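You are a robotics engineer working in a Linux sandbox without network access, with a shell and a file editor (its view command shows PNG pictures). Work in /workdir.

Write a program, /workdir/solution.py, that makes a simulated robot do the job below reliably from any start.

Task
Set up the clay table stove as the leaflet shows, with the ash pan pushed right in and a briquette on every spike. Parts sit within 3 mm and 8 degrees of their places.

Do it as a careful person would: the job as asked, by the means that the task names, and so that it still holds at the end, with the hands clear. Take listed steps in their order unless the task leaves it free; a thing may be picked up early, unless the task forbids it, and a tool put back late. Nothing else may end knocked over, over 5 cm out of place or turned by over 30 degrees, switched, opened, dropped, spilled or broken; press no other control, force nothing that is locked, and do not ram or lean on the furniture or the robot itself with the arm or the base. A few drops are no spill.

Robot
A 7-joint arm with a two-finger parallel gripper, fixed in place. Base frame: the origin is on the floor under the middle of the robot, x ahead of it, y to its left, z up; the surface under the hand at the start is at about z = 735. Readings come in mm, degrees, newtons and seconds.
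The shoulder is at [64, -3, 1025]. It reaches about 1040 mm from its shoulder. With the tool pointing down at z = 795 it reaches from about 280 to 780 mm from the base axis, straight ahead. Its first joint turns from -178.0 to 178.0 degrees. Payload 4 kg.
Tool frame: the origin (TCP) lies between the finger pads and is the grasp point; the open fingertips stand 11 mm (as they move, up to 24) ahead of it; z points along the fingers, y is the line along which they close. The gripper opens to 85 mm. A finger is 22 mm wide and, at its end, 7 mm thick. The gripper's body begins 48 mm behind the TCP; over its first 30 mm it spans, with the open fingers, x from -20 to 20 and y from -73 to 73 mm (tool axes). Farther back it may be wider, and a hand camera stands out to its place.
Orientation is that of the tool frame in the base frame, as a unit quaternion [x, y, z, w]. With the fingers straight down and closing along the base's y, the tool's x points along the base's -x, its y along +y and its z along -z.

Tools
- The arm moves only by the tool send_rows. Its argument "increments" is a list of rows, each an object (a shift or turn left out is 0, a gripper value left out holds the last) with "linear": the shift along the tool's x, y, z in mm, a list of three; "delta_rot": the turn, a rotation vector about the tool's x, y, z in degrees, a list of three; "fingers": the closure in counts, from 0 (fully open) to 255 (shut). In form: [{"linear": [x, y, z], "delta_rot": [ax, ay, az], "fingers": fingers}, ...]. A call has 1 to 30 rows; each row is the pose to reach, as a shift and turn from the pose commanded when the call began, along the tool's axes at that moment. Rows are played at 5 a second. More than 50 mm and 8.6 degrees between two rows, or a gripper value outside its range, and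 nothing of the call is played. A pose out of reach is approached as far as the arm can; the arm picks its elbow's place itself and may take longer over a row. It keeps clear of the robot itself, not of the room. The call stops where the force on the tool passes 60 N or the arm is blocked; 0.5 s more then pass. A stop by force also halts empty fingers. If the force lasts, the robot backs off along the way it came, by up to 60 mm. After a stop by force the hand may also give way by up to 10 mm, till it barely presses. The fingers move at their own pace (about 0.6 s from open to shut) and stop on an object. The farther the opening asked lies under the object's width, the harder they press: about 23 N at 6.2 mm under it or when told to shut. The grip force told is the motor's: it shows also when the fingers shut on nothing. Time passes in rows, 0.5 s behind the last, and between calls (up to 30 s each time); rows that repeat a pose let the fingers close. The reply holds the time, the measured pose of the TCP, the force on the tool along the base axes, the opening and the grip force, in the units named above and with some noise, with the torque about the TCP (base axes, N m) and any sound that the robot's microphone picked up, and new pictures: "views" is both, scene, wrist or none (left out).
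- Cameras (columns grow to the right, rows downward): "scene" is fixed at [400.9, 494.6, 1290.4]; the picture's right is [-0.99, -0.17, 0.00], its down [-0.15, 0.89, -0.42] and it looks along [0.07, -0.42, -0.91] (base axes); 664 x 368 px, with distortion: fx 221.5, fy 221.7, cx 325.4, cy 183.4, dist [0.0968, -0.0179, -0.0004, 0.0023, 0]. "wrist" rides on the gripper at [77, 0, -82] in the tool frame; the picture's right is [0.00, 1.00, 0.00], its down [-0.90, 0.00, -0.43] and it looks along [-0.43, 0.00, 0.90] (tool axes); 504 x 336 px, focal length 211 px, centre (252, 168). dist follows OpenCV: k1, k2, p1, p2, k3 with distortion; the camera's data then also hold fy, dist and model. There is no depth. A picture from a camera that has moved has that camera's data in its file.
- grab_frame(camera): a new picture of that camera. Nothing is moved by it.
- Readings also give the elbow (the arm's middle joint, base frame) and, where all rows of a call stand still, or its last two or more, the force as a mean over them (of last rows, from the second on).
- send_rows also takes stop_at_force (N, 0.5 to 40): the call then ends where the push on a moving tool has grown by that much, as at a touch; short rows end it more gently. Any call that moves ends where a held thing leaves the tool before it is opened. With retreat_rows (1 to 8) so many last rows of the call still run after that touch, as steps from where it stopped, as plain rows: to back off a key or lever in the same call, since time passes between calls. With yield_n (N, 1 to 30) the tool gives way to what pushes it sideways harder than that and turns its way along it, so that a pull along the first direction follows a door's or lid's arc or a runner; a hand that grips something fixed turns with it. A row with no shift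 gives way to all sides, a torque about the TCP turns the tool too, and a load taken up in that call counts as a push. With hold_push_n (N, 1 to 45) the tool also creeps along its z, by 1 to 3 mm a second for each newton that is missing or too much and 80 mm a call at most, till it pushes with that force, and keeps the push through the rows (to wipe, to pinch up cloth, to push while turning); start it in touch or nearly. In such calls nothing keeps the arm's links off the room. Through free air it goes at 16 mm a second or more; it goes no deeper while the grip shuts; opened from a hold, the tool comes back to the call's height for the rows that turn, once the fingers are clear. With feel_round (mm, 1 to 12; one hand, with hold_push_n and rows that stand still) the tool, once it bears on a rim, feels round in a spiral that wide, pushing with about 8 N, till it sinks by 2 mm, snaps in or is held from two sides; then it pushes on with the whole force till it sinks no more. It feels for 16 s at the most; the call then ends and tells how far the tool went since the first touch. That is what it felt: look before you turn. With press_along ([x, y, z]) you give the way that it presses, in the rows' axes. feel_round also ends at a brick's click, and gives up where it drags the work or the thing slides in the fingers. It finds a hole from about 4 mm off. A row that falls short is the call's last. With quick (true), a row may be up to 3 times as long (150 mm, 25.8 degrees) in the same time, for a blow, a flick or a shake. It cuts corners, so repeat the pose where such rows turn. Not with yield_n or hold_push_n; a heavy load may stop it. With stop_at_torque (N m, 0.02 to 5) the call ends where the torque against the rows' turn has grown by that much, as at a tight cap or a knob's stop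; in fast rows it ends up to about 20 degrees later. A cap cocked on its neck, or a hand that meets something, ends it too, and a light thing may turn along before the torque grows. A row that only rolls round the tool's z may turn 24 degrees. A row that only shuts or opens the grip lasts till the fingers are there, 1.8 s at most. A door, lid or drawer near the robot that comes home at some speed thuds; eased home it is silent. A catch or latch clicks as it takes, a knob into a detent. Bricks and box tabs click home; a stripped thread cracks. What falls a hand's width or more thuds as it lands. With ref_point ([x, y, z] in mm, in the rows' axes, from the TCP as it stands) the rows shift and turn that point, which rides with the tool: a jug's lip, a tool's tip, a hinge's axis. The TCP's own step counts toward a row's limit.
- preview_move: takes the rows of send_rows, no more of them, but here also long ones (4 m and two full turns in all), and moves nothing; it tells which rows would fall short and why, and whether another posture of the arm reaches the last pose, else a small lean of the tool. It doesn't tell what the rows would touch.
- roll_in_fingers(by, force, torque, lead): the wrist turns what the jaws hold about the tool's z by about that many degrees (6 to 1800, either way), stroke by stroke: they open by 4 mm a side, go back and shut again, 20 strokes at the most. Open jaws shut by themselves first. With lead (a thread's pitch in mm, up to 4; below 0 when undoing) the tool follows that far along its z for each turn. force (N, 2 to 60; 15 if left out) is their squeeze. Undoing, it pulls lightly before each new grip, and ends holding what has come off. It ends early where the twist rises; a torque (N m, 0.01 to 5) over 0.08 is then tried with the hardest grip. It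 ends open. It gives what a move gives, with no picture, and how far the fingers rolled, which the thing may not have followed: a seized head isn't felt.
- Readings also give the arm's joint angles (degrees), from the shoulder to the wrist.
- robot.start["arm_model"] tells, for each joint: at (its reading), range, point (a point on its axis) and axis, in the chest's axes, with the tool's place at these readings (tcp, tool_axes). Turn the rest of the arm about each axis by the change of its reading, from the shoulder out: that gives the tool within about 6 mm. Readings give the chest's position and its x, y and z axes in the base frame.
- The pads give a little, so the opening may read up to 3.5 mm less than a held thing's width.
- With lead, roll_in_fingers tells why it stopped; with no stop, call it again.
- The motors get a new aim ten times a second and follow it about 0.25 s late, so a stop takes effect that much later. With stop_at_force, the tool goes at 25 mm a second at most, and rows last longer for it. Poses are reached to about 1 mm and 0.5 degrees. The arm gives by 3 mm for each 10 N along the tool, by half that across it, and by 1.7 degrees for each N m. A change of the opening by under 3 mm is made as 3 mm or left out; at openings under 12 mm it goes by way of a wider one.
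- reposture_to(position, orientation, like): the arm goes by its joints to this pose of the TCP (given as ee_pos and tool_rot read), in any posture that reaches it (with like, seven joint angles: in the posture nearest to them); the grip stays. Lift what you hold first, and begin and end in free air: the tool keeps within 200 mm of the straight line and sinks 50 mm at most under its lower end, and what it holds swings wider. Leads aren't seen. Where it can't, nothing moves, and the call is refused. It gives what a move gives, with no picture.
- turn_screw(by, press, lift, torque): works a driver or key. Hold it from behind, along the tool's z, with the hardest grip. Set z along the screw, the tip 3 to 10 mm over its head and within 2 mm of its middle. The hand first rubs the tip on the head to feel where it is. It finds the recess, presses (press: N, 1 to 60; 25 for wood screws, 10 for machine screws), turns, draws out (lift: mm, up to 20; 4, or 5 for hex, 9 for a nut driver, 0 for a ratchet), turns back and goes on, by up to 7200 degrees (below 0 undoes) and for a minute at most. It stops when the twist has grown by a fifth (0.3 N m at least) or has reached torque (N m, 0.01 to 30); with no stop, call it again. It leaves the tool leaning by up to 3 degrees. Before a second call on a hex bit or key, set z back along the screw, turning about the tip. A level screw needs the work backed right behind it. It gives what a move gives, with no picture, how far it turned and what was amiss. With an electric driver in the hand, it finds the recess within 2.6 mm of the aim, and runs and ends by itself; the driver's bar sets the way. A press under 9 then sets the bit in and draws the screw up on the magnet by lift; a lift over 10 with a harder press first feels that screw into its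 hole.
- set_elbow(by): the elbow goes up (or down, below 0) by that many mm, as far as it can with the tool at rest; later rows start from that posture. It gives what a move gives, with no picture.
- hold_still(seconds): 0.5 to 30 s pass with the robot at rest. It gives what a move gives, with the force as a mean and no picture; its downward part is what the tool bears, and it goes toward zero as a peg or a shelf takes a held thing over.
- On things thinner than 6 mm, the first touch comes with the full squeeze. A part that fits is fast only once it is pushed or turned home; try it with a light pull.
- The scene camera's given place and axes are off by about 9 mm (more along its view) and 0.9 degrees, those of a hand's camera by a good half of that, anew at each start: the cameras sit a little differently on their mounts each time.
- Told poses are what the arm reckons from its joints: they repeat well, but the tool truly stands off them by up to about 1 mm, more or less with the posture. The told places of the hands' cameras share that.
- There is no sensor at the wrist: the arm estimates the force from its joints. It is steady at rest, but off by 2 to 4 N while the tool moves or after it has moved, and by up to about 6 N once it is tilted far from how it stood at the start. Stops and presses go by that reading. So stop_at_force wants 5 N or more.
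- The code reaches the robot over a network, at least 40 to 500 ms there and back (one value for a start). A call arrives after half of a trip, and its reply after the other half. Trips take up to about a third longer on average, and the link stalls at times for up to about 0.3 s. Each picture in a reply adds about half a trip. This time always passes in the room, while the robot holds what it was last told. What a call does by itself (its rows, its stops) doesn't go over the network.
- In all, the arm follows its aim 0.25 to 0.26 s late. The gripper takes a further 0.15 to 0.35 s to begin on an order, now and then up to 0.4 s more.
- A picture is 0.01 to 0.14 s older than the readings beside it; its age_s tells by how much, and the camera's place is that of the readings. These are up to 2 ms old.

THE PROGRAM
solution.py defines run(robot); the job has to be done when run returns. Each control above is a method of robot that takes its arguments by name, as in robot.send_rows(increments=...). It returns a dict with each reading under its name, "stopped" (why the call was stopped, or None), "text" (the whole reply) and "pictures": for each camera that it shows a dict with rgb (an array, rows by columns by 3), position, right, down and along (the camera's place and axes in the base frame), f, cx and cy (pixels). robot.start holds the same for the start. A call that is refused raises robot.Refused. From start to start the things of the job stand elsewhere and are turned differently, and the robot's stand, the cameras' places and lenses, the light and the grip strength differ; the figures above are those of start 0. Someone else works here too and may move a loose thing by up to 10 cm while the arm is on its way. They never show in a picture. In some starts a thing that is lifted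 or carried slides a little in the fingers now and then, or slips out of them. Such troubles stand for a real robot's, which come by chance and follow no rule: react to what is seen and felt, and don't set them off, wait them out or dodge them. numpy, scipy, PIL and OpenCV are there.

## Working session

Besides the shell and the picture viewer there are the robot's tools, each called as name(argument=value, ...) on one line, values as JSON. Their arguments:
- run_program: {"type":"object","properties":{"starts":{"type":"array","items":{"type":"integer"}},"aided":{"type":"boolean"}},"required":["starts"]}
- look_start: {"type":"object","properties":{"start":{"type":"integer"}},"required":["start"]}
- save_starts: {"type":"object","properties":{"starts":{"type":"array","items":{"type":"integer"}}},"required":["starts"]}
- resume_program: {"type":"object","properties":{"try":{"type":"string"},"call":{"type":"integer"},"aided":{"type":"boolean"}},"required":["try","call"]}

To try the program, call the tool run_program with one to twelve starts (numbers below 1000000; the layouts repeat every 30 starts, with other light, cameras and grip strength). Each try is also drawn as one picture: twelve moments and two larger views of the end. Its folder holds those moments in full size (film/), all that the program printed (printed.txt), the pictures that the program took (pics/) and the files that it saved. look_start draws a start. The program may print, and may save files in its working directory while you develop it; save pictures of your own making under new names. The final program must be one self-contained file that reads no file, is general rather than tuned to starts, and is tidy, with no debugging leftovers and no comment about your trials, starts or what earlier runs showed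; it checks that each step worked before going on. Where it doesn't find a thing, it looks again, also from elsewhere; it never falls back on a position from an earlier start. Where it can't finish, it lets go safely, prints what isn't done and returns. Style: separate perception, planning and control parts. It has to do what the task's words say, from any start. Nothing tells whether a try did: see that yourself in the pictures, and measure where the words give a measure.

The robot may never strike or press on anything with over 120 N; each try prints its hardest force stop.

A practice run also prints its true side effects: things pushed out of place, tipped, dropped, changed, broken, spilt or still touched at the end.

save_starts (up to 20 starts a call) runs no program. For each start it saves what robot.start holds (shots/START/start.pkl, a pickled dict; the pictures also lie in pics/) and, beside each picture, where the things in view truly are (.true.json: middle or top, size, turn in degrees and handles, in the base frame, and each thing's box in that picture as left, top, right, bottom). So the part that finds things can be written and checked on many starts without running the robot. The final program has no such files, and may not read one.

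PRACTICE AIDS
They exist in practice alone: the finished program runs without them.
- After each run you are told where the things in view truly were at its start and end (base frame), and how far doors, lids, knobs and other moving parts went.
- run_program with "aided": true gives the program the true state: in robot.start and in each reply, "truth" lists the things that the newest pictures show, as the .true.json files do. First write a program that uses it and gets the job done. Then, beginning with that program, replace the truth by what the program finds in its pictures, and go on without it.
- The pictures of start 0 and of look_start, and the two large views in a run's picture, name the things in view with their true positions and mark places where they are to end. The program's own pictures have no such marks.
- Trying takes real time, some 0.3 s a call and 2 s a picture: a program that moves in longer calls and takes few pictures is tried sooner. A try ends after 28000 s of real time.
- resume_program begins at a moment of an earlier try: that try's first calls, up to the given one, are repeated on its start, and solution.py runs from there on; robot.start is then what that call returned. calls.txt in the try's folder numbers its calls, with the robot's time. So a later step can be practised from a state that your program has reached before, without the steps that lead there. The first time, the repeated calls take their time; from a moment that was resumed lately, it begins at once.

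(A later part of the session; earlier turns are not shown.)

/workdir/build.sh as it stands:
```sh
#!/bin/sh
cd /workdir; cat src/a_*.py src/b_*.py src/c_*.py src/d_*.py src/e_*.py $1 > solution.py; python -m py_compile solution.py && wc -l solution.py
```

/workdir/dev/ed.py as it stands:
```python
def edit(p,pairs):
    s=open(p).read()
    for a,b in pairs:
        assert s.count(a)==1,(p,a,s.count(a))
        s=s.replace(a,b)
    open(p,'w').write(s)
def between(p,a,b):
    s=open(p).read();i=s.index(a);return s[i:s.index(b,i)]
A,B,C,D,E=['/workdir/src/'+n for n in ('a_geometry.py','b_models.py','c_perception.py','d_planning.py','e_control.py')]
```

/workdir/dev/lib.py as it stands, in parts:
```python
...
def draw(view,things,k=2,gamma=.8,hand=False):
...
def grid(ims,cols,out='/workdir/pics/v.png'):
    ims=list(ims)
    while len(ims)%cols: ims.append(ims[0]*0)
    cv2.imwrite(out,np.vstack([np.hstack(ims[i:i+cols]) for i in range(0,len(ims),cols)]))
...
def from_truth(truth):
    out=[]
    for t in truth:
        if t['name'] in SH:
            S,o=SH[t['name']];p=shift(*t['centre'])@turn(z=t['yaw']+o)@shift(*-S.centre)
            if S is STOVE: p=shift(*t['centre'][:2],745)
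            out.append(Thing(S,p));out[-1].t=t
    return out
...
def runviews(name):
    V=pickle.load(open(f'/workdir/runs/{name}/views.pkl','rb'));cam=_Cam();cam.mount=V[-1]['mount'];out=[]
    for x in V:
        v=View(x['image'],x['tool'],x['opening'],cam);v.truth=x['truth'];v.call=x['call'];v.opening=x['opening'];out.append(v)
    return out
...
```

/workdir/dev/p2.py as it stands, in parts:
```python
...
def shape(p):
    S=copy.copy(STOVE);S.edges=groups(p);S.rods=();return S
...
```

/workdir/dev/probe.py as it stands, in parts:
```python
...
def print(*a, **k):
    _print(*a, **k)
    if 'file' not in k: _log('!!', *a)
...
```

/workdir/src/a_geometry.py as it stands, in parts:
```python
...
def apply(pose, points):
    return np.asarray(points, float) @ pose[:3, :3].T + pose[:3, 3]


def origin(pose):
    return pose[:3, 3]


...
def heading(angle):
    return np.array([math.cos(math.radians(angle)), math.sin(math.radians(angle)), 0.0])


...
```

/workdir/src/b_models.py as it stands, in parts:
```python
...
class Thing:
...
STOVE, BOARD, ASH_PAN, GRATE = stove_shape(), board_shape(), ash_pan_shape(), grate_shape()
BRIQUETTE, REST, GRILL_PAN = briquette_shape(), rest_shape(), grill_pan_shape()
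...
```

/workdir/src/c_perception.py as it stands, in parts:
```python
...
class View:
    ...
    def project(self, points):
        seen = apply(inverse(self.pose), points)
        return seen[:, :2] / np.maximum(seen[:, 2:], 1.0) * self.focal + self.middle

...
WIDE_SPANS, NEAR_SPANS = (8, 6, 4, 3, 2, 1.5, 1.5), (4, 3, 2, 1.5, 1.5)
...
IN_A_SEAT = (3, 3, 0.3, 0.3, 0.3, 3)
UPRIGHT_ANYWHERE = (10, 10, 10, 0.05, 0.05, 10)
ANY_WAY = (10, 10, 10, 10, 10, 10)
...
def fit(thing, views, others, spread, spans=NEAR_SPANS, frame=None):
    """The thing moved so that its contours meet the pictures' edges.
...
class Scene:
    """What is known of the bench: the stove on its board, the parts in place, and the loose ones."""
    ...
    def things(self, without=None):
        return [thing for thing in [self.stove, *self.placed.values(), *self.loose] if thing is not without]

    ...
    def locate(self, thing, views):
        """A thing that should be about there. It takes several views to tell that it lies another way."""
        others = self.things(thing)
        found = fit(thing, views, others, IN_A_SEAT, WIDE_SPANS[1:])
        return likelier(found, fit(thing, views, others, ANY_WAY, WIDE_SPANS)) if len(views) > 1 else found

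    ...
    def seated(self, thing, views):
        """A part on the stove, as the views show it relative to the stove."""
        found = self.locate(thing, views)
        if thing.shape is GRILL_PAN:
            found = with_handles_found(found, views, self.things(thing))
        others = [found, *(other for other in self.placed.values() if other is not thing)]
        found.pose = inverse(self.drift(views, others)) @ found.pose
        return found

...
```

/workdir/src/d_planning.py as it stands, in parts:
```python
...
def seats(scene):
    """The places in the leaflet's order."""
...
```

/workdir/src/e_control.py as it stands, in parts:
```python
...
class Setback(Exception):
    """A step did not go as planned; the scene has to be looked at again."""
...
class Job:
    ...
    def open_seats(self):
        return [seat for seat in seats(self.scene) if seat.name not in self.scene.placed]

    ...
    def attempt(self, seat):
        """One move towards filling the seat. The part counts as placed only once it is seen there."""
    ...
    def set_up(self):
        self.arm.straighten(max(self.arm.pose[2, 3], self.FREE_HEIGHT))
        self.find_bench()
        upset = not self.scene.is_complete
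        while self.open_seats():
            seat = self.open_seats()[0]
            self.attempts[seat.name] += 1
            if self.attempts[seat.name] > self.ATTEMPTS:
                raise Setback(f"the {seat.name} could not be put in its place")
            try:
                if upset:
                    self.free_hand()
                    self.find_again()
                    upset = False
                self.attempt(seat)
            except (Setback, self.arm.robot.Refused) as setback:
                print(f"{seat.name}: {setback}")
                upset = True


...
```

```bash
cd /workdir; sed -n '218,246p' runs/052_start181/log.txt | grep -v "drift\|briq\|pan rest" | sed 's/the force on the tool changed.*as the tool got//' | cut -c1-200; grep -n "seated.*ash pan" runs/052_start181/log.txt | cut -c1-170; cat > dev/t6.py <<'E'
from lib import *
V=runviews('052_start181'); W=runviews('052_start191')
ims=[]
for vs in (V[91:93],W[84:86]):
  for v in vs:
    T=from_truth(v.truth); print(origin(v.pose), [(t.shape.name,t.centre) for t in T if t.shape is ASH_PAN])
    im=draw(v,[t for t in T if t.shape in (ASH_PAN,STOVE)],k=4,gamma=.6)
    c=v.project(apply([t for t in T if t.shape is ASH_PAN][0].pose,[(-75,0,20)]))[0]*4
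    x,y=int(np.clip(c[0]-300,0,2016-600)),int(np.clip(c[1]-200,0,1344-400)); ims.append(im[y:y+400,x:x+600])
grid(ims,2)
E
dev/py t6.py
```

```text
[ 941.8 c437]   reply stopped in row 8: 
[ 962.2 c445] straightened [12.6, 25.7, -0.5, 69.1, 0.3, 73.2, 0.1]
[ 974.9 c451] seated v100 ash pan [679.8 293.  772.2] tilt 0.1 yaw -0.1 sup 0.56/111 moved [-4.  -1.3 -0.2]  ERR [1.8 1.  0.2] tt 0
[ 974.9 c451] seated v100 ash pan [678.1 292.2 772. ] tilt 0.5 yaw -0.4 sup 0.67/120 moved [-0.4 -3.5 -0.3]  ERR [0.1 0.2 0. ] tt 0
[ 974.9 c451]    errors ash pan [6.  0.6]
[ 995.3 c462]   reply stopped in row 10: 
[1021.0 c474] seated v105 ash pan [683.6 296.4 772.3] tilt 0.1 yaw 1.0 sup 0.57/84 moved [-0.1  2.2 -0.1]  ERR [-0.4  2.4  0.3] tt 0
[1021.0 c474] seated v105 ash pan [682.5 295.6 771.8] tilt 0.6 yaw 0.6 sup 0.60/95 moved [ 4.5  3.3 -0.2]  ERR [-1.5  1.6 -0.2] tt 0
[1021.0 c474]    errors ash pan [2.2 1. ]
[1034.9 c480] straightened [12.3, 25.8, -0.4, 68.9, 0.0, 73.4, 0.0]
[1051.1 c486] seated v110 ash pan [683.  297.5 772. ] tilt 0.1 yaw 1.7 sup 0.52/83 moved [-0.6  1.1 -0.3]  ERR [-1.   3.5  0. ] tt 0
[1051.1 c486] seated v110 grate [723.7 294.4 822.2] tilt 0.3 yaw 0.2 sup 0.69/667 moved [-0.1 -0.  -0.4]  ERR [0.7 0.4 0.2] tt 0
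41:[ 262.5 c103] seated v23 ash pan [683.4 294.9 772.3] tilt 0.4 yaw -0.0 sup 0.66/458 moved [-0.3  0.7 -0.1]  ERR [ 0.4 -0.1  0.3] tt 0
43:[ 262.5 c103] seated v23 ash pan [683.4 294.9 772.3] tilt 0.6 yaw 0.0 sup 0.66/458 moved [ 0.2  0.5 -0.1]  ERR [ 0.4 -0.1  0.3] tt 0
196:[ 914.5 c423] seated v95 ash pan [678.5 295.7 772.3] tilt 0.5 yaw 0.2 sup 0.58/108 moved [-4.9  0.8 -0. ]  ERR [2.5 0.7 0.3] tt 0
221:[ 974.9 c451] seated v100 ash pan [679.8 293.  772.2] tilt 0.1 yaw -0.1 sup 0.56/111 moved [-4.  -1.3 -0.2]  ERR [1.8 1.  0.2] tt 0
223:[ 974.9 c451] seated v100 ash pan [678.1 292.2 772. ] tilt 0.5 yaw -0.4 sup 0.67/120 moved [-0.4 -3.5 -0.3]  ERR [0.1 0.2 0. ] tt 0
227:[1021.0 c474] seated v105 ash pan [683.6 296.4 772.3] tilt 0.1 yaw 1.0 sup 0.57/84 moved [-0.1  2.2 -0.1]  ERR [-0.4  2.4  0.3] tt 0
229:[1021.0 c474] seated v105 ash pan [682.5 295.6 771.8] tilt 0.6 yaw 0.6 sup 0.60/95 moved [ 4.5  3.3 -0.2]  ERR [-1.5  1.6 -0.2] tt 0
233:[1051.1 c486] seated v110 ash pan [683.  297.5 772. ] tilt 0.1 yaw 1.7 sup 0.52/83 moved [-0.6  1.1 -0.3]  ERR [-1.   3.5  0. ] tt 0
269:[1301.6 c574] seated v139 ash pan [685.3 311.3 772.2] tilt 0.1 yaw 0.9 sup 0.62/81 moved [-0.8  0.1 -0.2]  ERR [-0.7  2.3  0.2] tt 0
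[ 562.21  334.11 1035.03] [('ash pan', array([676., 295., 772.]))]
[ 600.08  265.4  1028.2 ] [('ash pan', array([676., 295., 772.]))]
[ 515.11  284.05 1037.79] [('ash pan', array([627., 245., 772.]))]
[ 549.68  217.23 1030.41] [('ash pan', array([627., 245., 772.]))]
```

View /workdir/pics/v.png

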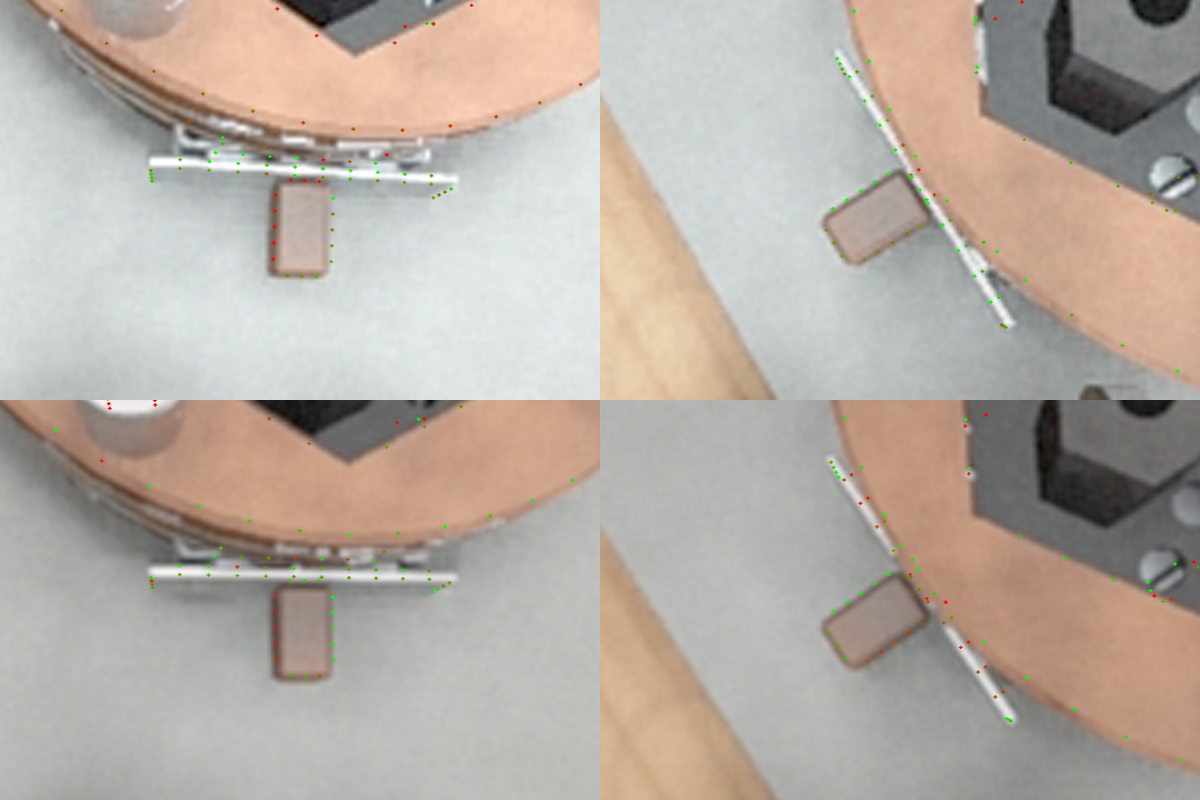

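```bash
cd /workdir; cat > dev/e2.py <<'E'
from ed import *
edit(C,[
("""UPRIGHT_ANYWHERE = (""","""UNTURNED = (5, 3, 0.3, 0.01, 0.01, 0.01)
UPRIGHT_ANYWHERE = ("""),
("""        found = self.locate(thing, views)
        if thing.shape is GRILL_PAN:
""","""        if thing.shape is ASH_PAN and GRATE.name in self.placed:  # Too little of it shows to tell its heading.
            found = fit(thing, views, self.things(thing), UNTURNED, WIDE_SPANS[1:])
        else:
            found = self.locate(thing, views)
        if thing.shape is GRILL_PAN:
"""),
])
edit(E,[
("""            seat = self.open_seats()[0]
            self.attempts[seat.name] += 1
            if self.attempts[seat.name] > self.ATTEMPTS:
                raise Setback(f"the {seat.name} could not be put in its place")
""","""            name = self.open_seats()[0].name
            self.attempts[name] += 1
            if self.attempts[name] > self.ATTEMPTS:
                raise Setback(f"the {name} could not be put in its place")
"""),
("""                self.attempt(seat)
""","""                self.attempt(self.open_seats()[0])
"""),
("""                print(f"{seat.name}: {setback}")""","""                print(f"{name}: {setback}")"""),
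])
E
dev/py e2.py; cat > dev/t7.py <<'E'
from lib import *
exec(open('/workdir/src/d_planning.py').read())
for name,ranges in (('052_start181',[(91,96),(96,101),(101,106),(106,111),(135,140)]),('052_start191',[(84,89),(89,94),(94,99),(108,113)])):
    V=runviews(name)
    for a,b in ranges:
        vs=V[a:b]; T={}
        for v in vs:
            for t in from_truth(v.truth): T[(t.shape.name,tuple(t.centre))]=t
        st=[t for t in T.values() if t.shape is STOVE][0]; sc=Scene(st)
        for s in list(seats(sc))[:11]: sc.placed[s.name]=Thing(s.shape,s.pose)
        tr=[t for t in T.values() if t.shape is ASH_PAN][0]
        f=sc.seated(sc.placed['ash pan'],vs)
        print(name,a,'true off',tr.centre-sc.placed['ash pan'].centre,'err',f.centre-tr.centre,round(f.support,2),f.shown)
E
dev/py t7.py
```

```text
052_start181 91 true off [-7.    1.   -0.25] err [1.1  0.32 0.07] 0.6 105
052_start181 96 true off [-5.   -2.   -0.25] err [ 0.88  0.85 -0.22] 0.57 103
052_start181 101 true off [ 1.    0.   -0.25] err [-0.9   0.82 -0.1 ] 0.62 72
052_start181 106 true off [ 1.    0.   -0.25] err [-2.27  0.9  -0.14] 0.57 76
052_start181 135 true off [ 0.    1.   -0.25] err [-0.72  1.81  0.27] 0.59 79
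052_start191 84 true off [-6.    1.   -0.25] err [ 0.09 -0.12  0.12] 0.59 100
052_start191 89 true off [ 0.   -1.   -0.25] err [-0.6   0.34  0.18] 0.63 81
052_start191 94 true off [ 0.   -1.   -0.25] err [-0.59  0.32  0.11] 0.58 74
052_start191 108 true off [ 0.   -1.   -0.25] err [-0.58  0.46  0.09] 0.59 73
```

```bash
cd /workdir; time dev/py plan1.py 2>&1 | tail -32 | cut -c1-170; ./build.sh "dev/probe.py dev/fault2.py"
```

```text
0 [672. 294.] 1.7 0.0 0.0 3.7 2.2 2.6 1.3 1.3 0.8 0.0 1.7 1.1 9s
1 [722. 294.] 1.6 0.0 1.0 7.4 6.3 6.4 1.3 1.3 3.0 0.0 0.0 4.5 9s
2 [722. 244.] [aside ash pan ('ash pan', np.float64(5.6), array([590.,  55., 745.]), 90, 0)] 1.8 0.0 0.7 4.7 6.3 4.2 1.3 [aside briquette 6 ('briquette', np.float64(9.5),
3 [722. 194.] 1.9 0.0 0.0 3.7 4.5 2.2 1.4 4.6 1.1 0.0 0.0 0.4 8s
4 [672. 194.] 2.0 0.0 0.0 1.3 1.9 2.3 1.4 2.3 0.0 0.0 0.0 1.0 8s
5 [672. 144.] 2.2 0.0 0.0 1.3 1.7 2.1 1.4 1.3 0.0 0.0 0.8 1.3 8s
6 [672. 244.] 1.8 0.0 0.0 2.1 2.0 2.5 1.3 1.3 1.0 0.0 0.0 0.8 11s
7 [622. 194.] 2.0 0.0 0.0 1.3 1.9 2.4 1.4 1.3 0.0 0.0 0.1 0.3 9s
8 [672. 294.] 1.7 0.0 0.0 3.6 2.2 2.6 1.3 1.3 0.9 0.0 0.0 0.7 11s
9 [622. 144.] 2.2 0.0 0.0 1.3 1.8 2.2 1.4 1.3 0.0 0.2 0.3 1.1 10s
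10 [622. 194.] 2.0 0.0 0.0 1.3 1.9 2.4 1.4 1.3 0.0 0.0 0.0 1.0 10s
11 [672. 244.] 1.8 0.0 0.0 2.1 2.0 2.5 1.3 1.3 0.9 0.0 3.4 0.8 11s
12 [672. 194.] 2.0 0.0 0.0 1.3 1.9 2.3 1.4 2.3 0.0 0.1 0.0 1.0 10s
13 [622. 194.] 2.0 0.0 0.0 1.3 1.9 2.4 1.4 1.3 0.0 0.3 0.6 0.9 10s
14 [622. 194.] 2.0 0.0 0.0 1.3 1.9 2.4 1.4 1.3 0.0 0.0 0.0 0.3 11s
15 [622. 344.] 1.6 0.0 0.1 3.0 2.5 2.3 1.3 1.3 0.8 0.0 0.0 0.5 11s
16 [622. 344.] 1.6 0.0 0.1 3.0 2.5 2.3 1.3 1.3 0.9 0.0 0.8 0.5 11s
17 [622. 144.] 2.2 0.0 0.0 1.3 1.8 2.2 1.4 1.3 0.0 0.1 0.2 1.1 10s
18 [622. 194.] 2.0 0.0 0.0 1.3 1.9 2.4 1.4 1.3 0.0 0.0 0.2 1.3 10s
19 [722. 194.] 1.9 0.0 0.0 3.7 4.5 2.2 1.4 4.6 0.9 0.0 0.0 1.2 10s
20 [672. 344.] 1.5 0.0 0.4 4.0 6.4 6.4 1.3 1.3 0.9 0.0 0.0 2.1 13s
21 [672. 244.] 1.8 0.0 0.0 2.1 2.0 2.5 1.3 1.3 1.0 0.0 1.9 0.8 11s
22 [672. 294.] 1.7 0.0 0.0 3.6 2.2 2.6 1.3 1.3 0.8 0.0 0.0 1.0 11s
23 [622. 194.] 2.0 0.0 0.0 1.3 1.9 2.4 1.4 1.3 0.0 0.0 0.0 0.9 10s
24 [622. 244.] 1.8 0.0 0.0 1.3 2.1 2.6 1.3 1.3 0.0 0.0 0.0 0.7 11s
25 [722. 244.] 1.7 0.0 0.7 4.7 6.3 4.2 1.4 1.3 0.9 0.0 0.0 3.0 13s
26 [672. 144.] 2.2 0.0 0.0 1.3 1.8 2.1 1.4 2.3 0.0 0.0 0.0 0.4 10s
27 [672. 244.] 1.8 0.0 0.0 2.1 2.0 2.5 1.3 1.3 0.9 0.0 0.1 0.8 11s
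28 [622. 144.] 2.2 0.0 0.0 1.3 1.8 2.2 1.4 1.3 0.0 0.0 0.2 1.1 10s
29 [722.  94.] 2.4 0.0 0.0 2.8 1.7 1.9 1.5 4.5 2.1 0.0 0.0 1.8 10s
1976 solution.py
real	5m7.467s
user	5m11.056s
sys	0m0.361s
```

run_program(starts=[181,204], aided=true)

```text
start 181: the program ran to its end; ended at 1658 s after 712 calls; force stops 0; side effects: none; picture: runs/053_start181/film.png
truly, at the start (base frame, mm): ash pan middle [590.0, 111.0, 760.0], turned 0.0 degrees; spiked grate middle [752.0, 59.0, 776.0], turned -60.0 degrees; short charcoal briquette middle [575.0, -96.0, 771.0], turned -90.0 degrees; short charcoal briquette middle [645.0, -96.0, 771.0], turned -79.0 degrees; short charcoal briquette middle [715.0, -96.0, 771.0], turned -68.0 degrees; short charcoal briquette middle [785.0, -96.0, 771.0], turned -57.0 degrees; short charcoal briquette middle [480.0, 44.0, 761.0], turned 172.0 degrees; short charcoal briquette middle [638.0, -31.0, 771.0], turned -35.0 degrees; pan rest middle [482.0, 546.0, 748.0], turned -177.0 degrees; pan rest middle [622.0, 440.0, 758.0], turned -61.0 degrees; pan rest middle [558.0, 372.0, 758.0], turned -90.0 degrees; domed grill pan middle [688.0, 599.0, 775.0], turned 0.0 degrees
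truly, at the end (base frame, mm): ash pan middle [686.0, 309.0, 772.0], turned -90.0 degrees; pan rest middle [640.0, 358.0, 858.0], turned -90.0 degrees; domed grill pan middle [726.0, 307.0, 901.0], turned -91.0 degrees; clay table stove middle [725.0, 308.0, 801.0], turned -90.0 degrees; stove kit board middle [690.0, 294.0, 748.0], turned -90.0 degrees
ash pan: injected after letting go
briquette 2: a move was stopped (stopped in row 6: the held thing left the tool; the commanded pose is now the measured one)
briquette 2: injected after letting go
briquette 5: a move was stopped (stopped in row 4: the held thing left the tool; the commanded pose is now the measured one)
pan rest 1: injected after letting go
grill pan: the grill pan has shifted too far in the fingers
grill pan: the stove is not where it was
The stove is set up.

start 204: the program ran to its end; ended at 1309 s after 570 calls; force stops 0; side effects: none; picture: runs/053_start204/film.png
truly, at the start (base frame, mm): ash pan middle [490.0, 61.0, 760.0], turned 0.0 degrees; spiked grate middle [652.0, 9.0, 776.0], turned -60.0 degrees; short charcoal briquette middle [475.0, -146.0, 771.0], turned -90.0 degrees; short charcoal briquette middle [545.0, -146.0, 771.0], turned -79.0 degrees; short charcoal briquette middle [615.0, -146.0, 771.0], turned -68.0 degrees; short charcoal briquette middle [700.0, -183.0, 771.0], turned -167.0 degrees; short charcoal briquette middle [403.0, -30.0, 761.0], turned -145.0 degrees; short charcoal briquette middle [538.0, -81.0, 771.0], turned -35.0 degrees; pan rest middle [377.0, 480.0, 748.0], turned -8.0 degrees; pan rest middle [458.0, 378.0, 758.0], turned -90.0 degrees; pan rest middle [458.0, 322.0, 758.0], turned -90.0 degrees; domed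 grill pan middle [588.0, 549.0, 775.0], turned 0.0 degrees; clay table stove middle [622.0, 244.0, 801.0], turned -90.0 degrees; stove kit board middle [590.0, 244.0, 748.0], turned -90.0 degrees
truly, at the end (base frame, mm): ash pan middle [584.0, 244.0, 772.0], turned -90.0 degrees; pan rest middle [537.0, 294.0, 858.0], turned -90.0 degrees; domed grill pan middle [623.0, 244.0, 901.0], turned -90.0 degrees; clay table stove middle [622.0, 244.0, 801.0], turned -90.0 degrees; stove kit board middle [590.0, 244.0, 748.0], turned -90.0 degrees
ash pan: injected after letting go
briquette 2: injected after letting go
pan rest 1: injected after letting go
grill pan: things are not where they were around the grill pan
grill pan: the grill pan has shifted too far in the fingers
The stove is set up.
```

```bash
cd /workdir; dev/py chk.py 053; grep -h "in hand.*grill\|let go grill\|PULLED\|NUDGED" runs/053_start204/log.txt | cut -c1-170; ./build.sh dev/probe.py; rm -rf old/src_v6; cp -r src old/src_v6
```

```text
53_start181 12 pan:1.4/0/0 gra:0.0/1/0 bri:1.0/1/0 bri:1.3/1/0 bri:0.2/0/0 bri:1.0/0/0 bri:1.0/1/180 bri:0.0/0/180 res:1.5/0/0 res:0.9/0/0 res:1.0/0/0 pan:1.4/1/0 letgo 15 str 14 oor 0
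53_start204 12 pan:0.0/0/0 gra:0.0/0/0 bri:1.0/0/0 bri:1.0/0/0 bri:1.0/0/0 bri:1.6/1/0 bri:0.8/0/0 bri:0.0/0/0 res:0.6/0/0 res:0.9/0/0 res:1.0/0/0 pan:1.0/0/0 letgo 13 str 9 oor 0
[ 837.9 c390] PULLED
[1085.6 c485] in hand v112 grill pan sup 0.69/136 slide [-0.2 -1.2  4.1] [ 1.8 -0.  -0. ] w 5.9  ERR [-0.3  0.5 -0.4] tt 42
[1119.9 c494] let go grill pan [597.2 484.8 775.6] [-0.3, 0.1, -1.5] [35.5, 48.3, -8.7, 90.9, 11.9, 25.9, 84.6]
[1179.0 c515] NUDGED
[1256.0 c542] in hand v126 grill pan sup 0.68/137 slide [ 0.1 -1.3  4.1] [ 2.  -0.  -0.1] w 5.9  ERR [-0.6  0.5 -1. ] tt 40
[1274.4 c549] in hand v127 grill pan sup 0.68/145 slide [ 0.1 -0.6  3.8] [ 1.3 -0.  -0.1] w 6.7  ERR [-0.4 -0.2 -1.2] tt 2
[1277.5 c551] in hand v128 grill pan sup 0.64/151 slide [-0.1 -1.4  3.6] [ 2.3 -0.   0.1] w 7.0  ERR [-0.7  0.4 -1. ] tt 2
[1290.5 c561] let go grill pan [622.3 244.8 900.9] [0.5, 1.1, -0.4] [56.5, 44.3, 20.4, 73.8, 7.7, 62.8, -0.2]
1946 solution.py
```

run_program(starts=[145,102,211,212,229,239,230,235,213,214,218,227], aided=true)

```text
start 145: the program ran to its end; ended at 731 s after 369 calls; force stops 0; side effects: none; picture: runs/054_start145/film.png
truly, at the start (base frame, mm): ash pan middle [590.0, 61.0, 760.0], turned 0.0 degrees; spiked grate middle [752.0, 9.0, 776.0], turned -60.0 degrees; short charcoal briquette middle [575.0, -146.0, 771.0], turned -90.0 degrees; short charcoal briquette middle [645.0, -146.0, 771.0], turned -79.0 degrees; short charcoal briquette middle [705.0, -150.0, 771.0], turned -169.0 degrees; short charcoal briquette middle [785.0, -146.0, 771.0], turned -57.0 degrees; short charcoal briquette middle [570.0, -76.0, 771.0], turned -46.0 degrees; short charcoal briquette middle [638.0, -81.0, 771.0], turned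 -35.0 degrees; pan rest middle [475.0, 477.0, 748.0], turned 46.0 degrees; pan rest middle [539.0, 376.0, 758.0], turned 98.0 degrees; pan rest middle [558.0, 322.0, 758.0], turned -90.0 degrees; domed grill pan middle [688.0, 549.0, 775.0], turned 0.0 degrees; clay table stove middle [722.0, 244.0, 801.0], turned -90.0 degrees; stove kit board middle [690.0, 244.0, 748.0], turned -90.0 degrees
truly, at the end (base frame, mm): ash pan middle [684.0, 245.0, 772.0], turned -90.0 degrees; pan rest middle [637.0, 294.0, 858.0], turned -90.0 degrees; domed grill pan middle [722.0, 244.0, 901.0], turned -90.0 degrees; clay table stove middle [722.0, 244.0, 801.0], turned -90.0 degrees; stove kit board middle [690.0, 244.0, 748.0], turned -90.0 degrees
The stove is set up.

start 102: the program ran to its end; ended at 822 s after 413 calls; force stops 0; side effects: none; picture: runs/054_start102/film.png
truly, at the start (base frame, mm): ash pan middle [540.0, 11.0, 760.0], turned 0.0 degrees; spiked grate middle [702.0, -41.0, 776.0], turned -60.0 degrees; short charcoal briquette middle [495.0, -196.0, 771.0], turned -54.0 degrees; short charcoal briquette middle [595.0, -196.0, 771.0], turned -79.0 degrees; short charcoal briquette middle [665.0, -196.0, 771.0], turned -68.0 degrees; short charcoal briquette middle [770.0, -208.0, 771.0], turned -174.0 degrees; short charcoal briquette middle [520.0, -126.0, 771.0], turned -46.0 degrees; short charcoal briquette middle [588.0, -131.0, 771.0], turned -35.0 degrees; pan rest middle [508.0, 384.0, 758.0], turned -90.0 degrees; pan rest middle [534.0, 340.0, 758.0], turned 130.0 degrees; pan rest middle [508.0, 272.0, 758.0], turned -90.0 degrees; domed grill pan middle [638.0, 499.0, 775.0], turned 0.0 degrees
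truly, at the end (base frame, mm): ash pan middle [633.0, 194.0, 772.0], turned -90.0 degrees; domed grill pan middle [672.0, 194.0, 901.0], turned -90.0 degrees; clay table stove middle [672.0, 194.0, 801.0], turned -90.0 degrees; stove kit board middle [640.0, 194.0, 748.0], turned -90.0 degrees
grate: a move was stopped (stopped in row 5: the held thing left the tool; the commanded pose is now the measured one)
grate: things are not where they were around the grate
The stove is set up.

start 211: the program ran to its end; ended at 753 s after 377 calls; force stops 0; side effects: none; picture: runs/054_start211/film.png
truly, at the start (base frame, mm): ash pan middle [590.0, 111.0, 760.0], turned 0.0 degrees; spiked grate middle [752.0, 59.0, 776.0], turned -60.0 degrees; short charcoal briquette middle [575.0, -96.0, 771.0], turned -90.0 degrees; short charcoal briquette middle [645.0, -96.0, 771.0], turned -79.0 degrees; short charcoal briquette middle [715.0, -96.0, 771.0], turned -68.0 degrees; short charcoal briquette middle [785.0, -96.0, 771.0], turned -57.0 degrees; short charcoal briquette middle [480.0, 44.0, 761.0], turned 172.0 degrees; short charcoal briquette middle [638.0, -31.0, 771.0], turned -35.0 degrees; pan rest middle [482.0, 546.0, 748.0], turned -177.0 degrees; pan rest middle [622.0, 440.0, 758.0], turned -61.0 degrees; pan rest middle [558.0, 372.0, 758.0], turned -90.0 degrees; domed grill pan middle [688.0, 599.0, 775.0], turned 0.0 degrees
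truly, at the end (base frame, mm): ash pan middle [684.0, 295.0, 772.0], turned -90.0 degrees; pan rest middle [637.0, 343.0, 858.0], turned 153.0 degrees; domed grill pan middle [721.0, 294.0, 901.0], turned -90.0 degrees; clay table stove middle [722.0, 294.0, 801.0], turned -90.0 degrees; stove kit board middle [690.0, 294.0, 748.0], turned -90.0 degrees
ash pan: a move was stopped (stopped in row 4: the held thing left the tool; the commanded pose is now the measured one)
The stove is set up.

start 212: the program ran to its end; ended at 1020 s after 453 calls; force stops 0; side effects: none; picture: runs/054_start212/film.png
truly, at the start (base frame, mm): ash pan middle [485.0, 70.0, 757.0], turned 92.0 degrees; spiked grate middle [752.0, 9.0, 776.0], turned -60.0 degrees; short charcoal briquette middle [546.0, -154.0, 771.0], turned -104.0 degrees; short charcoal briquette middle [645.0, -146.0, 771.0], turned -79.0 degrees; short charcoal briquette middle [715.0, -146.0, 771.0], turned -68.0 degrees; short charcoal briquette middle [785.0, -146.0, 771.0], turned -57.0 degrees; short charcoal briquette middle [495.0, 3.0, 752.0], turned 91.0 degrees; short charcoal briquette middle [638.0, -81.0, 771.0], turned -35.0 degrees; pan rest middle [467.0, 451.0, 748.0], turned -53.0 degrees; pan rest middle [558.0, 378.0, 758.0], turned -90.0 degrees; pan rest middle [558.0, 322.0, 758.0], turned -90.0 degrees; domed grill pan middle [713.0, 577.0, 775.0], turned -83.0 degrees; clay table stove middle [722.0, 244.0, 801.0], turned -90.0 degrees; stove kit board middle [690.0, 244.0, 748.0], turned -90.0 degrees
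truly, at the end (base frame, mm): ash pan middle [683.0, 244.0, 772.0], turned -90.0 degrees; pan rest middle [722.0, 145.0, 858.0], turned -114.0 degrees; domed grill pan middle [723.0, 244.0, 901.0], turned -90.0 degrees; clay table stove middle [722.0, 244.0, 801.0], turned -90.0 degrees; stove kit board middle [690.0, 244.0, 748.0], turned -90.0 degrees
grate: things are not where they were around the grate
The stove is set up.

start 229: the program ran to its end; ended at 1019 s after 503 calls; force stops 0; side effects: none; picture: runs/054_start229/film.png
truly, at the start (base frame, mm): ash pan middle [590.0, 11.0, 760.0], turned 0.0 degrees; spiked grate middle [752.0, -41.0, 776.0], turned -60.0 degrees; short charcoal briquette middle [587.0, -200.0, 771.0], turned -172.0 degrees; short charcoal briquette middle [645.0, -196.0, 771.0], turned -79.0 degrees; short charcoal briquette middle [715.0, -196.0, 771.0], turned -68.0 degrees; short charcoal briquette middle [802.0, -229.0, 771.0], turned 97.0 degrees; short charcoal briquette middle [570.0, -126.0, 771.0], turned -46.0 degrees; short charcoal briquette middle [638.0, -131.0, 771.0], turned -35.0 degrees; pan rest middle [558.0, 384.0, 758.0], turned -90.0 degrees; pan rest middle [484.0, 435.0, 748.0], turned -97.0 degrees; pan rest middle [558.0, 272.0, 758.0], turned -90.0 degrees; domed grill pan middle [688.0, 499.0, 775.0], turned 0.0 degrees
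truly, at the end (base frame, mm): ash pan middle [684.0, 194.0, 772.0], turned -90.0 degrees; pan rest middle [637.0, 244.0, 858.0], turned -90.0 degrees; domed grill pan middle [722.0, 195.0, 901.0], turned -90.0 degrees; clay table stove middle [722.0, 194.0, 801.0], turned -90.0 degrees; stove kit board middle [690.0, 194.0, 748.0], turned -90.0 degrees
briquette 6: a move was stopped (stopped in row 6: the held thing left the tool; the commanded pose is now the measured one)
The stove is set up.

start 239: the program ran to its end; ended at 784 s after 379 calls; force stops 0; side effects: none; picture: runs/054_start239/film.png
truly, at the start (base frame, mm): ash pan middle [590.0, -89.0, 760.0], turned 0.0 degrees; spiked grate middle [752.0, -141.0, 776.0], turned -60.0 degrees; short charcoal briquette middle [585.0, -315.0, 771.0], turned -97.0 degrees; short charcoal briquette middle [645.0, -296.0, 771.0], turned -79.0 degrees; short charcoal briquette middle [715.0, -296.0, 771.0], turned -68.0 degrees; short charcoal briquette middle [785.0, -296.0, 771.0], turned -57.0 degrees; short charcoal briquette middle [505.0, -166.0, 761.0], turned 94.0 degrees; short charcoal briquette middle [638.0, -231.0, 771.0], turned -35.0 degrees; pan rest middle [476.0, 306.0, 748.0], turned -158.0 degrees; pan rest middle [643.0, 240.0, 758.0], turned 146.0 degrees; pan rest middle [558.0, 172.0, 758.0], turned -90.0 degrees; domed grill pan middle [688.0, 399.0, 775.0], turned 0.0 degrees; clay table stove middle [722.0, 94.0, 801.0], turned -90.0 degrees; stove kit board middle [690.0, 94.0, 748.0], turned -90.0 degrees
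truly, at the end (base frame, mm): ash pan middle [683.0, 94.0, 772.0], turned -90.0 degrees; pan rest middle [637.0, 144.0, 858.0], turned 172.0 degrees; domed grill pan middle [723.0, 95.0, 901.0], turned -90.0 degrees; clay table stove middle [722.0, 94.0, 801.0], turned -90.0 degrees; stove kit board middle [690.0, 94.0, 748.0], turned -90.0 degrees
briquette 4: things are not where they were around the briquette
The stove is set up.

start 230: the program ran to its end; ended at 717 s after 347 calls; force stops 0; side effects: none; picture: runs/054_start230/film.png
truly, at the start (base frame, mm): ash pan middle [540.0, 161.0, 760.0], turned 0.0 degrees; spiked grate middle [702.0, 109.0, 776.0], turned -60.0 degrees; short charcoal briquette middle [504.0, -56.0, 771.0], turned -152.0 degrees; short charcoal briquette middle [595.0, -46.0, 771.0], turned -79.0 degrees; short charcoal briquette middle [665.0, -46.0, 771.0], turned -68.0 degrees; short charcoal briquette middle [768.0, -65.0, 771.0], turned 43.0 degrees; short charcoal briquette middle [520.0, 24.0, 771.0], turned -46.0 degrees; short charcoal briquette middle [588.0, 19.0, 771.0], turned -35.0 degrees; pan rest middle [448.0, 588.0, 748.0], turned -124.0 degrees; pan rest middle [508.0, 478.0, 758.0], turned -90.0 degrees; pan rest middle [508.0, 422.0, 758.0], turned -90.0 degrees; domed grill pan middle [638.0, 649.0, 775.0], turned 0.0 degrees
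truly, at the end (base frame, mm): ash pan middle [634.0, 344.0, 772.0], turned -90.0 degrees; pan rest middle [586.0, 393.0, 858.0], turned -90.0 degrees; domed grill pan middle [672.0, 344.0, 901.0], turned -90.0 degrees; clay table stove middle [672.0, 344.0, 801.0], turned -90.0 degrees; stove kit board middle [640.0, 344.0, 748.0], turned -90.0 degrees
The stove is set up.

start 235: the program ran to its end; ended at 667 s after 347 calls; force stops 0; side effects: none; picture: runs/054_start235/film.png
truly, at the start (base frame, mm): ash pan middle [590.0, 61.0, 760.0], turned 0.0 degrees; spiked grate middle [752.0, 9.0, 776.0], turned -60.0 degrees; short charcoal briquette middle [575.0, -146.0, 771.0], turned -90.0 degrees; short charcoal briquette middle [645.0, -146.0, 771.0], turned -79.0 degrees; short charcoal briquette middle [705.0, -150.0, 771.0], turned -169.0 degrees; short charcoal briquette middle [785.0, -146.0, 771.0], turned -57.0 degrees; short charcoal briquette middle [570.0, -76.0, 771.0], turned -46.0 degrees; short charcoal briquette middle [638.0, -81.0, 771.0], turned -35.0 degrees; pan rest middle [475.0, 477.0, 748.0], turned 46.0 degrees; pan rest middle [539.0, 376.0, 758.0], turned 98.0 degrees; pan rest middle [558.0, 322.0, 758.0], turned -90.0 degrees; domed grill pan middle [688.0, 549.0, 775.0], turned 0.0 degrees; clay table stove middle [722.0, 244.0, 801.0], turned -90.0 degrees; stove kit board middle [690.0, 244.0, 748.0], turned -90.0 degrees
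truly, at the end (base frame, mm): ash pan middle [684.0, 244.0, 772.0], turned -90.0 degrees; pan rest middle [722.0, 145.0, 858.0], turned 68.0 degrees; domed grill pan middle [723.0, 244.0, 901.0], turned -90.0 degrees; clay table stove middle [722.0, 244.0, 801.0], turned -90.0 degrees; stove kit board middle [690.0, 244.0, 748.0], turned -90.0 degrees
The stove is set up.

start 213: the program ran to its end; ended at 810 s after 375 calls; force stops 0; side effects: none; picture: runs/054_start213/film.png
truly, at the start (base frame, mm): ash pan middle [590.0, 11.0, 760.0], turned 0.0 degrees; spiked grate middle [752.0, -41.0, 776.0], turned -60.0 degrees; short charcoal briquette middle [575.0, -196.0, 771.0], turned -90.0 degrees; short charcoal briquette middle [645.0, -196.0, 771.0], turned -79.0 degrees; short charcoal briquette middle [715.0, -196.0, 771.0], turned -68.0 degrees; short charcoal briquette middle [817.0, -207.0, 771.0], turned 38.0 degrees; short charcoal briquette middle [570.0, -126.0, 771.0], turned -46.0 degrees; short charcoal briquette middle [638.0, -131.0, 771.0], turned -35.0 degrees; pan rest middle [553.0, 332.0, 758.0], turned 28.0 degrees; pan rest middle [485.0, 430.0, 748.0], turned 34.0 degrees; pan rest middle [558.0, 272.0, 758.0], turned -90.0 degrees; domed grill pan middle [708.0, 576.0, 775.0], turned -61.0 degrees; clay table stove middle [722.0, 194.0, 801.0], turned -90.0 degrees
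truly, at the end (base frame, mm): ash pan middle [683.0, 194.0, 772.0], turned -90.0 degrees; pan rest middle [722.0, 96.0, 858.0], turned -2.0 degrees; domed grill pan middle [722.0, 194.0, 901.0], turned -90.0 degrees; clay table stove middle [722.0, 194.0, 801.0], turned -90.0 degrees; stove kit board middle [690.0, 194.0, 748.0], turned -90.0 degrees; stove leaflet middle [973.0, -80.0, 868.0], turned -90.0 degrees
briquette 6: the fingers did not close on the briquette
The stove is set up.

start 214: the program ran to its end; ended at 685 s after 343 calls; force stops 0; side effects: none; picture: runs/054_start214/film.png
truly, at the start (base frame, mm): ash pan middle [540.0, 11.0, 760.0], turned 0.0 degrees; spiked grate middle [702.0, -41.0, 776.0], turned -60.0 degrees; short charcoal briquette middle [525.0, -196.0, 771.0], turned -90.0 degrees; short charcoal briquette middle [595.0, -196.0, 771.0], turned -79.0 degrees; short charcoal briquette middle [665.0, -196.0, 771.0], turned -68.0 degrees; short charcoal briquette middle [745.0, -222.0, 771.0], turned -120.0 degrees; short charcoal briquette middle [520.0, -126.0, 771.0], turned -46.0 degrees; short charcoal briquette middle [588.0, -131.0, 771.0], turned -35.0 degrees; pan rest middle [508.0, 384.0, 758.0], turned -90.0 degrees; pan rest middle [442.0, 419.0, 748.0], turned 102.0 degrees; pan rest middle [508.0, 272.0, 758.0], turned -90.0 degrees; domed grill pan middle [638.0, 499.0, 775.0], turned 0.0 degrees
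truly, at the end (base frame, mm): ash pan middle [634.0, 194.0, 772.0], turned -90.0 degrees; pan rest middle [587.0, 244.0, 858.0], turned -90.0 degrees; domed grill pan middle [673.0, 194.0, 901.0], turned -89.0 degrees; clay table stove middle [672.0, 194.0, 801.0], turned -90.0 degrees; stove kit board middle [640.0, 194.0, 748.0], turned -90.0 degrees
The stove is set up.

start 218: the program ran to its end; ended at 678 s after 340 calls; force stops 0; side effects: none; picture: runs/054_start218/film.png
truly, at the start (base frame, mm): ash pan middle [540.0, 111.0, 760.0], turned 0.0 degrees; spiked grate middle [702.0, 59.0, 776.0], turned -60.0 degrees; short charcoal briquette middle [503.0, -95.0, 771.0], turned -105.0 degrees; short charcoal briquette middle [595.0, -96.0, 771.0], turned -79.0 degrees; short charcoal briquette middle [665.0, -96.0, 771.0], turned -68.0 degrees; short charcoal briquette middle [735.0, -96.0, 771.0], turned -57.0 degrees; short charcoal briquette middle [520.0, -26.0, 771.0], turned -46.0 degrees; short charcoal briquette middle [588.0, -31.0, 771.0], turned -35.0 degrees; pan rest middle [434.0, 545.0, 748.0], turned -87.0 degrees; pan rest middle [508.0, 428.0, 758.0], turned -90.0 degrees; pan rest middle [508.0, 372.0, 758.0], turned -90.0 degrees; domed grill pan middle [638.0, 599.0, 775.0], turned 0.0 degrees; clay table stove middle [672.0, 294.0, 801.0], turned -90.0 degrees; stove kit board middle [640.0, 294.0, 748.0], turned -90.0 degrees
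truly, at the end (base frame, mm): ash pan middle [633.0, 295.0, 772.0], turned -90.0 degrees; pan rest middle [587.0, 344.0, 858.0], turned -90.0 degrees; domed grill pan middle [672.0, 293.0, 901.0], turned -90.0 degrees; clay table stove middle [672.0, 294.0, 801.0], turned -90.0 degrees; stove kit board middle [640.0, 294.0, 748.0], turned -90.0 degrees
The stove is set up.

start 227: the program ran to its end; ended at 664 s after 353 calls; force stops 0; side effects: none; picture: runs/054_start227/film.png
truly, at the start (base frame, mm): ash pan middle [490.0, -39.0, 760.0], turned 0.0 degrees; spiked grate middle [652.0, -91.0, 776.0], turned -60.0 degrees; short charcoal briquette middle [453.0, -235.0, 771.0], turned -81.0 degrees; short charcoal briquette middle [545.0, -246.0, 771.0], turned -79.0 degrees; short charcoal briquette middle [615.0, -246.0, 771.0], turned -68.0 degrees; short charcoal briquette middle [717.0, -260.0, 771.0], turned -131.0 degrees; short charcoal briquette middle [406.0, -122.0, 761.0], turned -172.0 degrees; short charcoal briquette middle [538.0, -181.0, 771.0], turned -35.0 degrees; pan rest middle [432.0, 285.0, 758.0], turned -57.0 degrees; pan rest middle [516.0, 292.0, 758.0], turned -16.0 degrees; pan rest middle [458.0, 222.0, 758.0], turned -90.0 degrees; domed grill pan middle [588.0, 449.0, 775.0], turned 0.0 degrees; clay table stove middle [622.0, 144.0, 801.0], turned -90.0 degrees; stove kit board middle [590.0, 144.0, 748.0], turned -90.0 degrees
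truly, at the end (base frame, mm): ash pan middle [583.0, 144.0, 772.0], turned -90.0 degrees; short charcoal briquette middle [596.0, 191.0, 822.0], turned -90.0 degrees; pan rest middle [537.0, 193.0, 858.0], turned -57.0 degrees; domed grill pan middle [622.0, 144.0, 901.0], turned -90.0 degrees; clay table stove middle [622.0, 144.0, 801.0], turned -90.0 degrees; stove kit board middle [590.0, 144.0, 748.0], turned -90.0 degrees
The stove is set up.
```

```bash
cd /workdir && ./build.sh && wc solution.py && awk 'length>120' solution.py | wc -l && grep -n -i -E "truth|probe|debug|start [0-9]|trial|TODO" solution.py | head -20; dev/py chk.py 054 | tail -40
```

```text
1879 solution.py
 1879 10797 91893 solution.py
0
432:        probes = pixels[:, None] + offsets[:, None] * normals[:, None]
434:        profiles = sum(self.sample(probes + k * along) for k in (-1, 0, 1)) / 3
54_start102 12 pan:1.0/0/0 gra:1.0/0/0 bri:0.0/0/0 bri:0.2/0/0 bri:0.2/0/0 bri:1.0/0/0 bri:1.0/0/0 bri:0.0/1/0 res:0.6/0/0 res:0.9/0/0 res:1.0/0/0 pan:0.0/0/0 letgo 12 str 3 oor 0
54_start145 12 pan:1.0/0/0 gra:1.0/0/0 bri:1.0/0/0 bri:1.3/0/0 bri:0.2/1/0 bri:0.8/0/0 bri:0.2/0/0 bri:1.4/0/0 res:0.6/0/0 res:0.9/0/0 res:1.0/0/0 pan:0.0/0/0 letgo 13 str 3 oor 0
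54_start211 12 pan:1.0/0/0 gra:1.0/0/0 bri:1.4/0/0 bri:0.2/0/0 bri:0.8/0/0 bri:1.3/0/0 bri:0.8/1/0 bri:0.0/0/0 res:0.6/0/0 res:0.9/0/0 res:1.0/0/0 pan:1.0/0/0 letgo 12 str 4 oor 0
54_start212 12 pan:1.0/0/0 gra:1.0/0/0 bri:1.0/0/0 bri:0.2/0/0 bri:2.0/0/0 bri:1.0/0/0 bri:0.8/0/0 bri:1.0/0/180 res:0.6/0/0 res:0.6/0/0 res:0.0/0/0 pan:1.0/0/0 letgo 14 str 5 oor 0
54_start213 12 pan:1.0/0/0 gra:1.0/0/0 bri:1.0/0/0 bri:0.2/0/0 bri:0.8/0/0 bri:1.2/0/0 bri:0.8/0/0 bri:1.4/0/0 res:0.6/0/0 res:0.9/0/0 res:1.0/0/0 pan:0.0/0/0 letgo 12 str 3 oor 0
54_start214 12 pan:0.0/0/0 gra:1.0/0/0 bri:0.0/0/0 bri:1.0/0/0 bri:2.1/0/0 bri:1.0/0/0 bri:0.2/0/0 bri:1.4/0/0 res:0.6/0/0 res:0.9/0/0 res:0.0/0/0 pan:1.0/1/0 letgo 12 str 3 oor 0
54_start218 12 pan:1.4/0/0 gra:1.4/0/0 bri:2.0/0/0 bri:1.2/0/0 bri:0.8/0/0 bri:1.2/0/0 bri:0.8/0/0 bri:0.0/0/0 res:0.6/0/0 res:0.9/0/0 res:1.0/0/0 pan:1.0/0/0 letgo 12 str 3 oor 0
54_start227 12 pan:1.0/0/0 gra:1.0/0/0 bri:1.0/0/0 bri:1.0/0/0 bri:1.0/0/0 bri:1.0/0/0 bri:1.0/0/0 bri:1.0/0/0 res:0.6/0/0 res:0.9/0/0 res:0.0/0/0 pan:0.0/0/0 letgo 12 str 3 oor 0
54_start229 12 pan:0.0/0/0 gra:2.2/0/0 bri:2.2/1/0 bri:2.8/1/0 bri:1.2/1/0 bri:0.8/1/0 bri:0.2/0/0 bri:0.0/0/0 res:0.6/0/0 res:0.9/0/0 res:1.0/0/0 pan:1.0/0/0 letgo 15 str 4 oor 0
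54_start230 12 pan:0.0/0/0 gra:0.0/0/0 bri:0.0/0/0 bri:0.2/1/0 bri:0.2/0/0 bri:0.2/0/0 bri:1.0/0/0 bri:1.4/0/0 res:0.6/0/0 res:0.6/0/0 res:1.0/0/0 pan:0.0/0/0 letgo 12 str 3 oor 0
54_start235 12 pan:0.0/0/0 gra:1.4/0/0 bri:1.4/0/0 bri:1.6/0/0 bri:1.3/0/0 bri:1.6/0/0 bri:1.3/0/0 bri:0.0/0/0 res:0.6/0/0 res:0.9/0/0 res:0.0/0/0 pan:1.0/0/0 letgo 12 str 3 oor 0
54_start239 12 pan:1.0/0/0 gra:1.0/0/0 bri:1.4/0/0 bri:1.2/0/0 bri:2.0/0/0 bri:1.2/0/0 bri:0.8/0/0 bri:1.0/0/0 res:0.6/0/0 res:0.9/0/0 res:1.0/0/0 pan:1.4/0/0 letgo 12 str 4 oor 0
```

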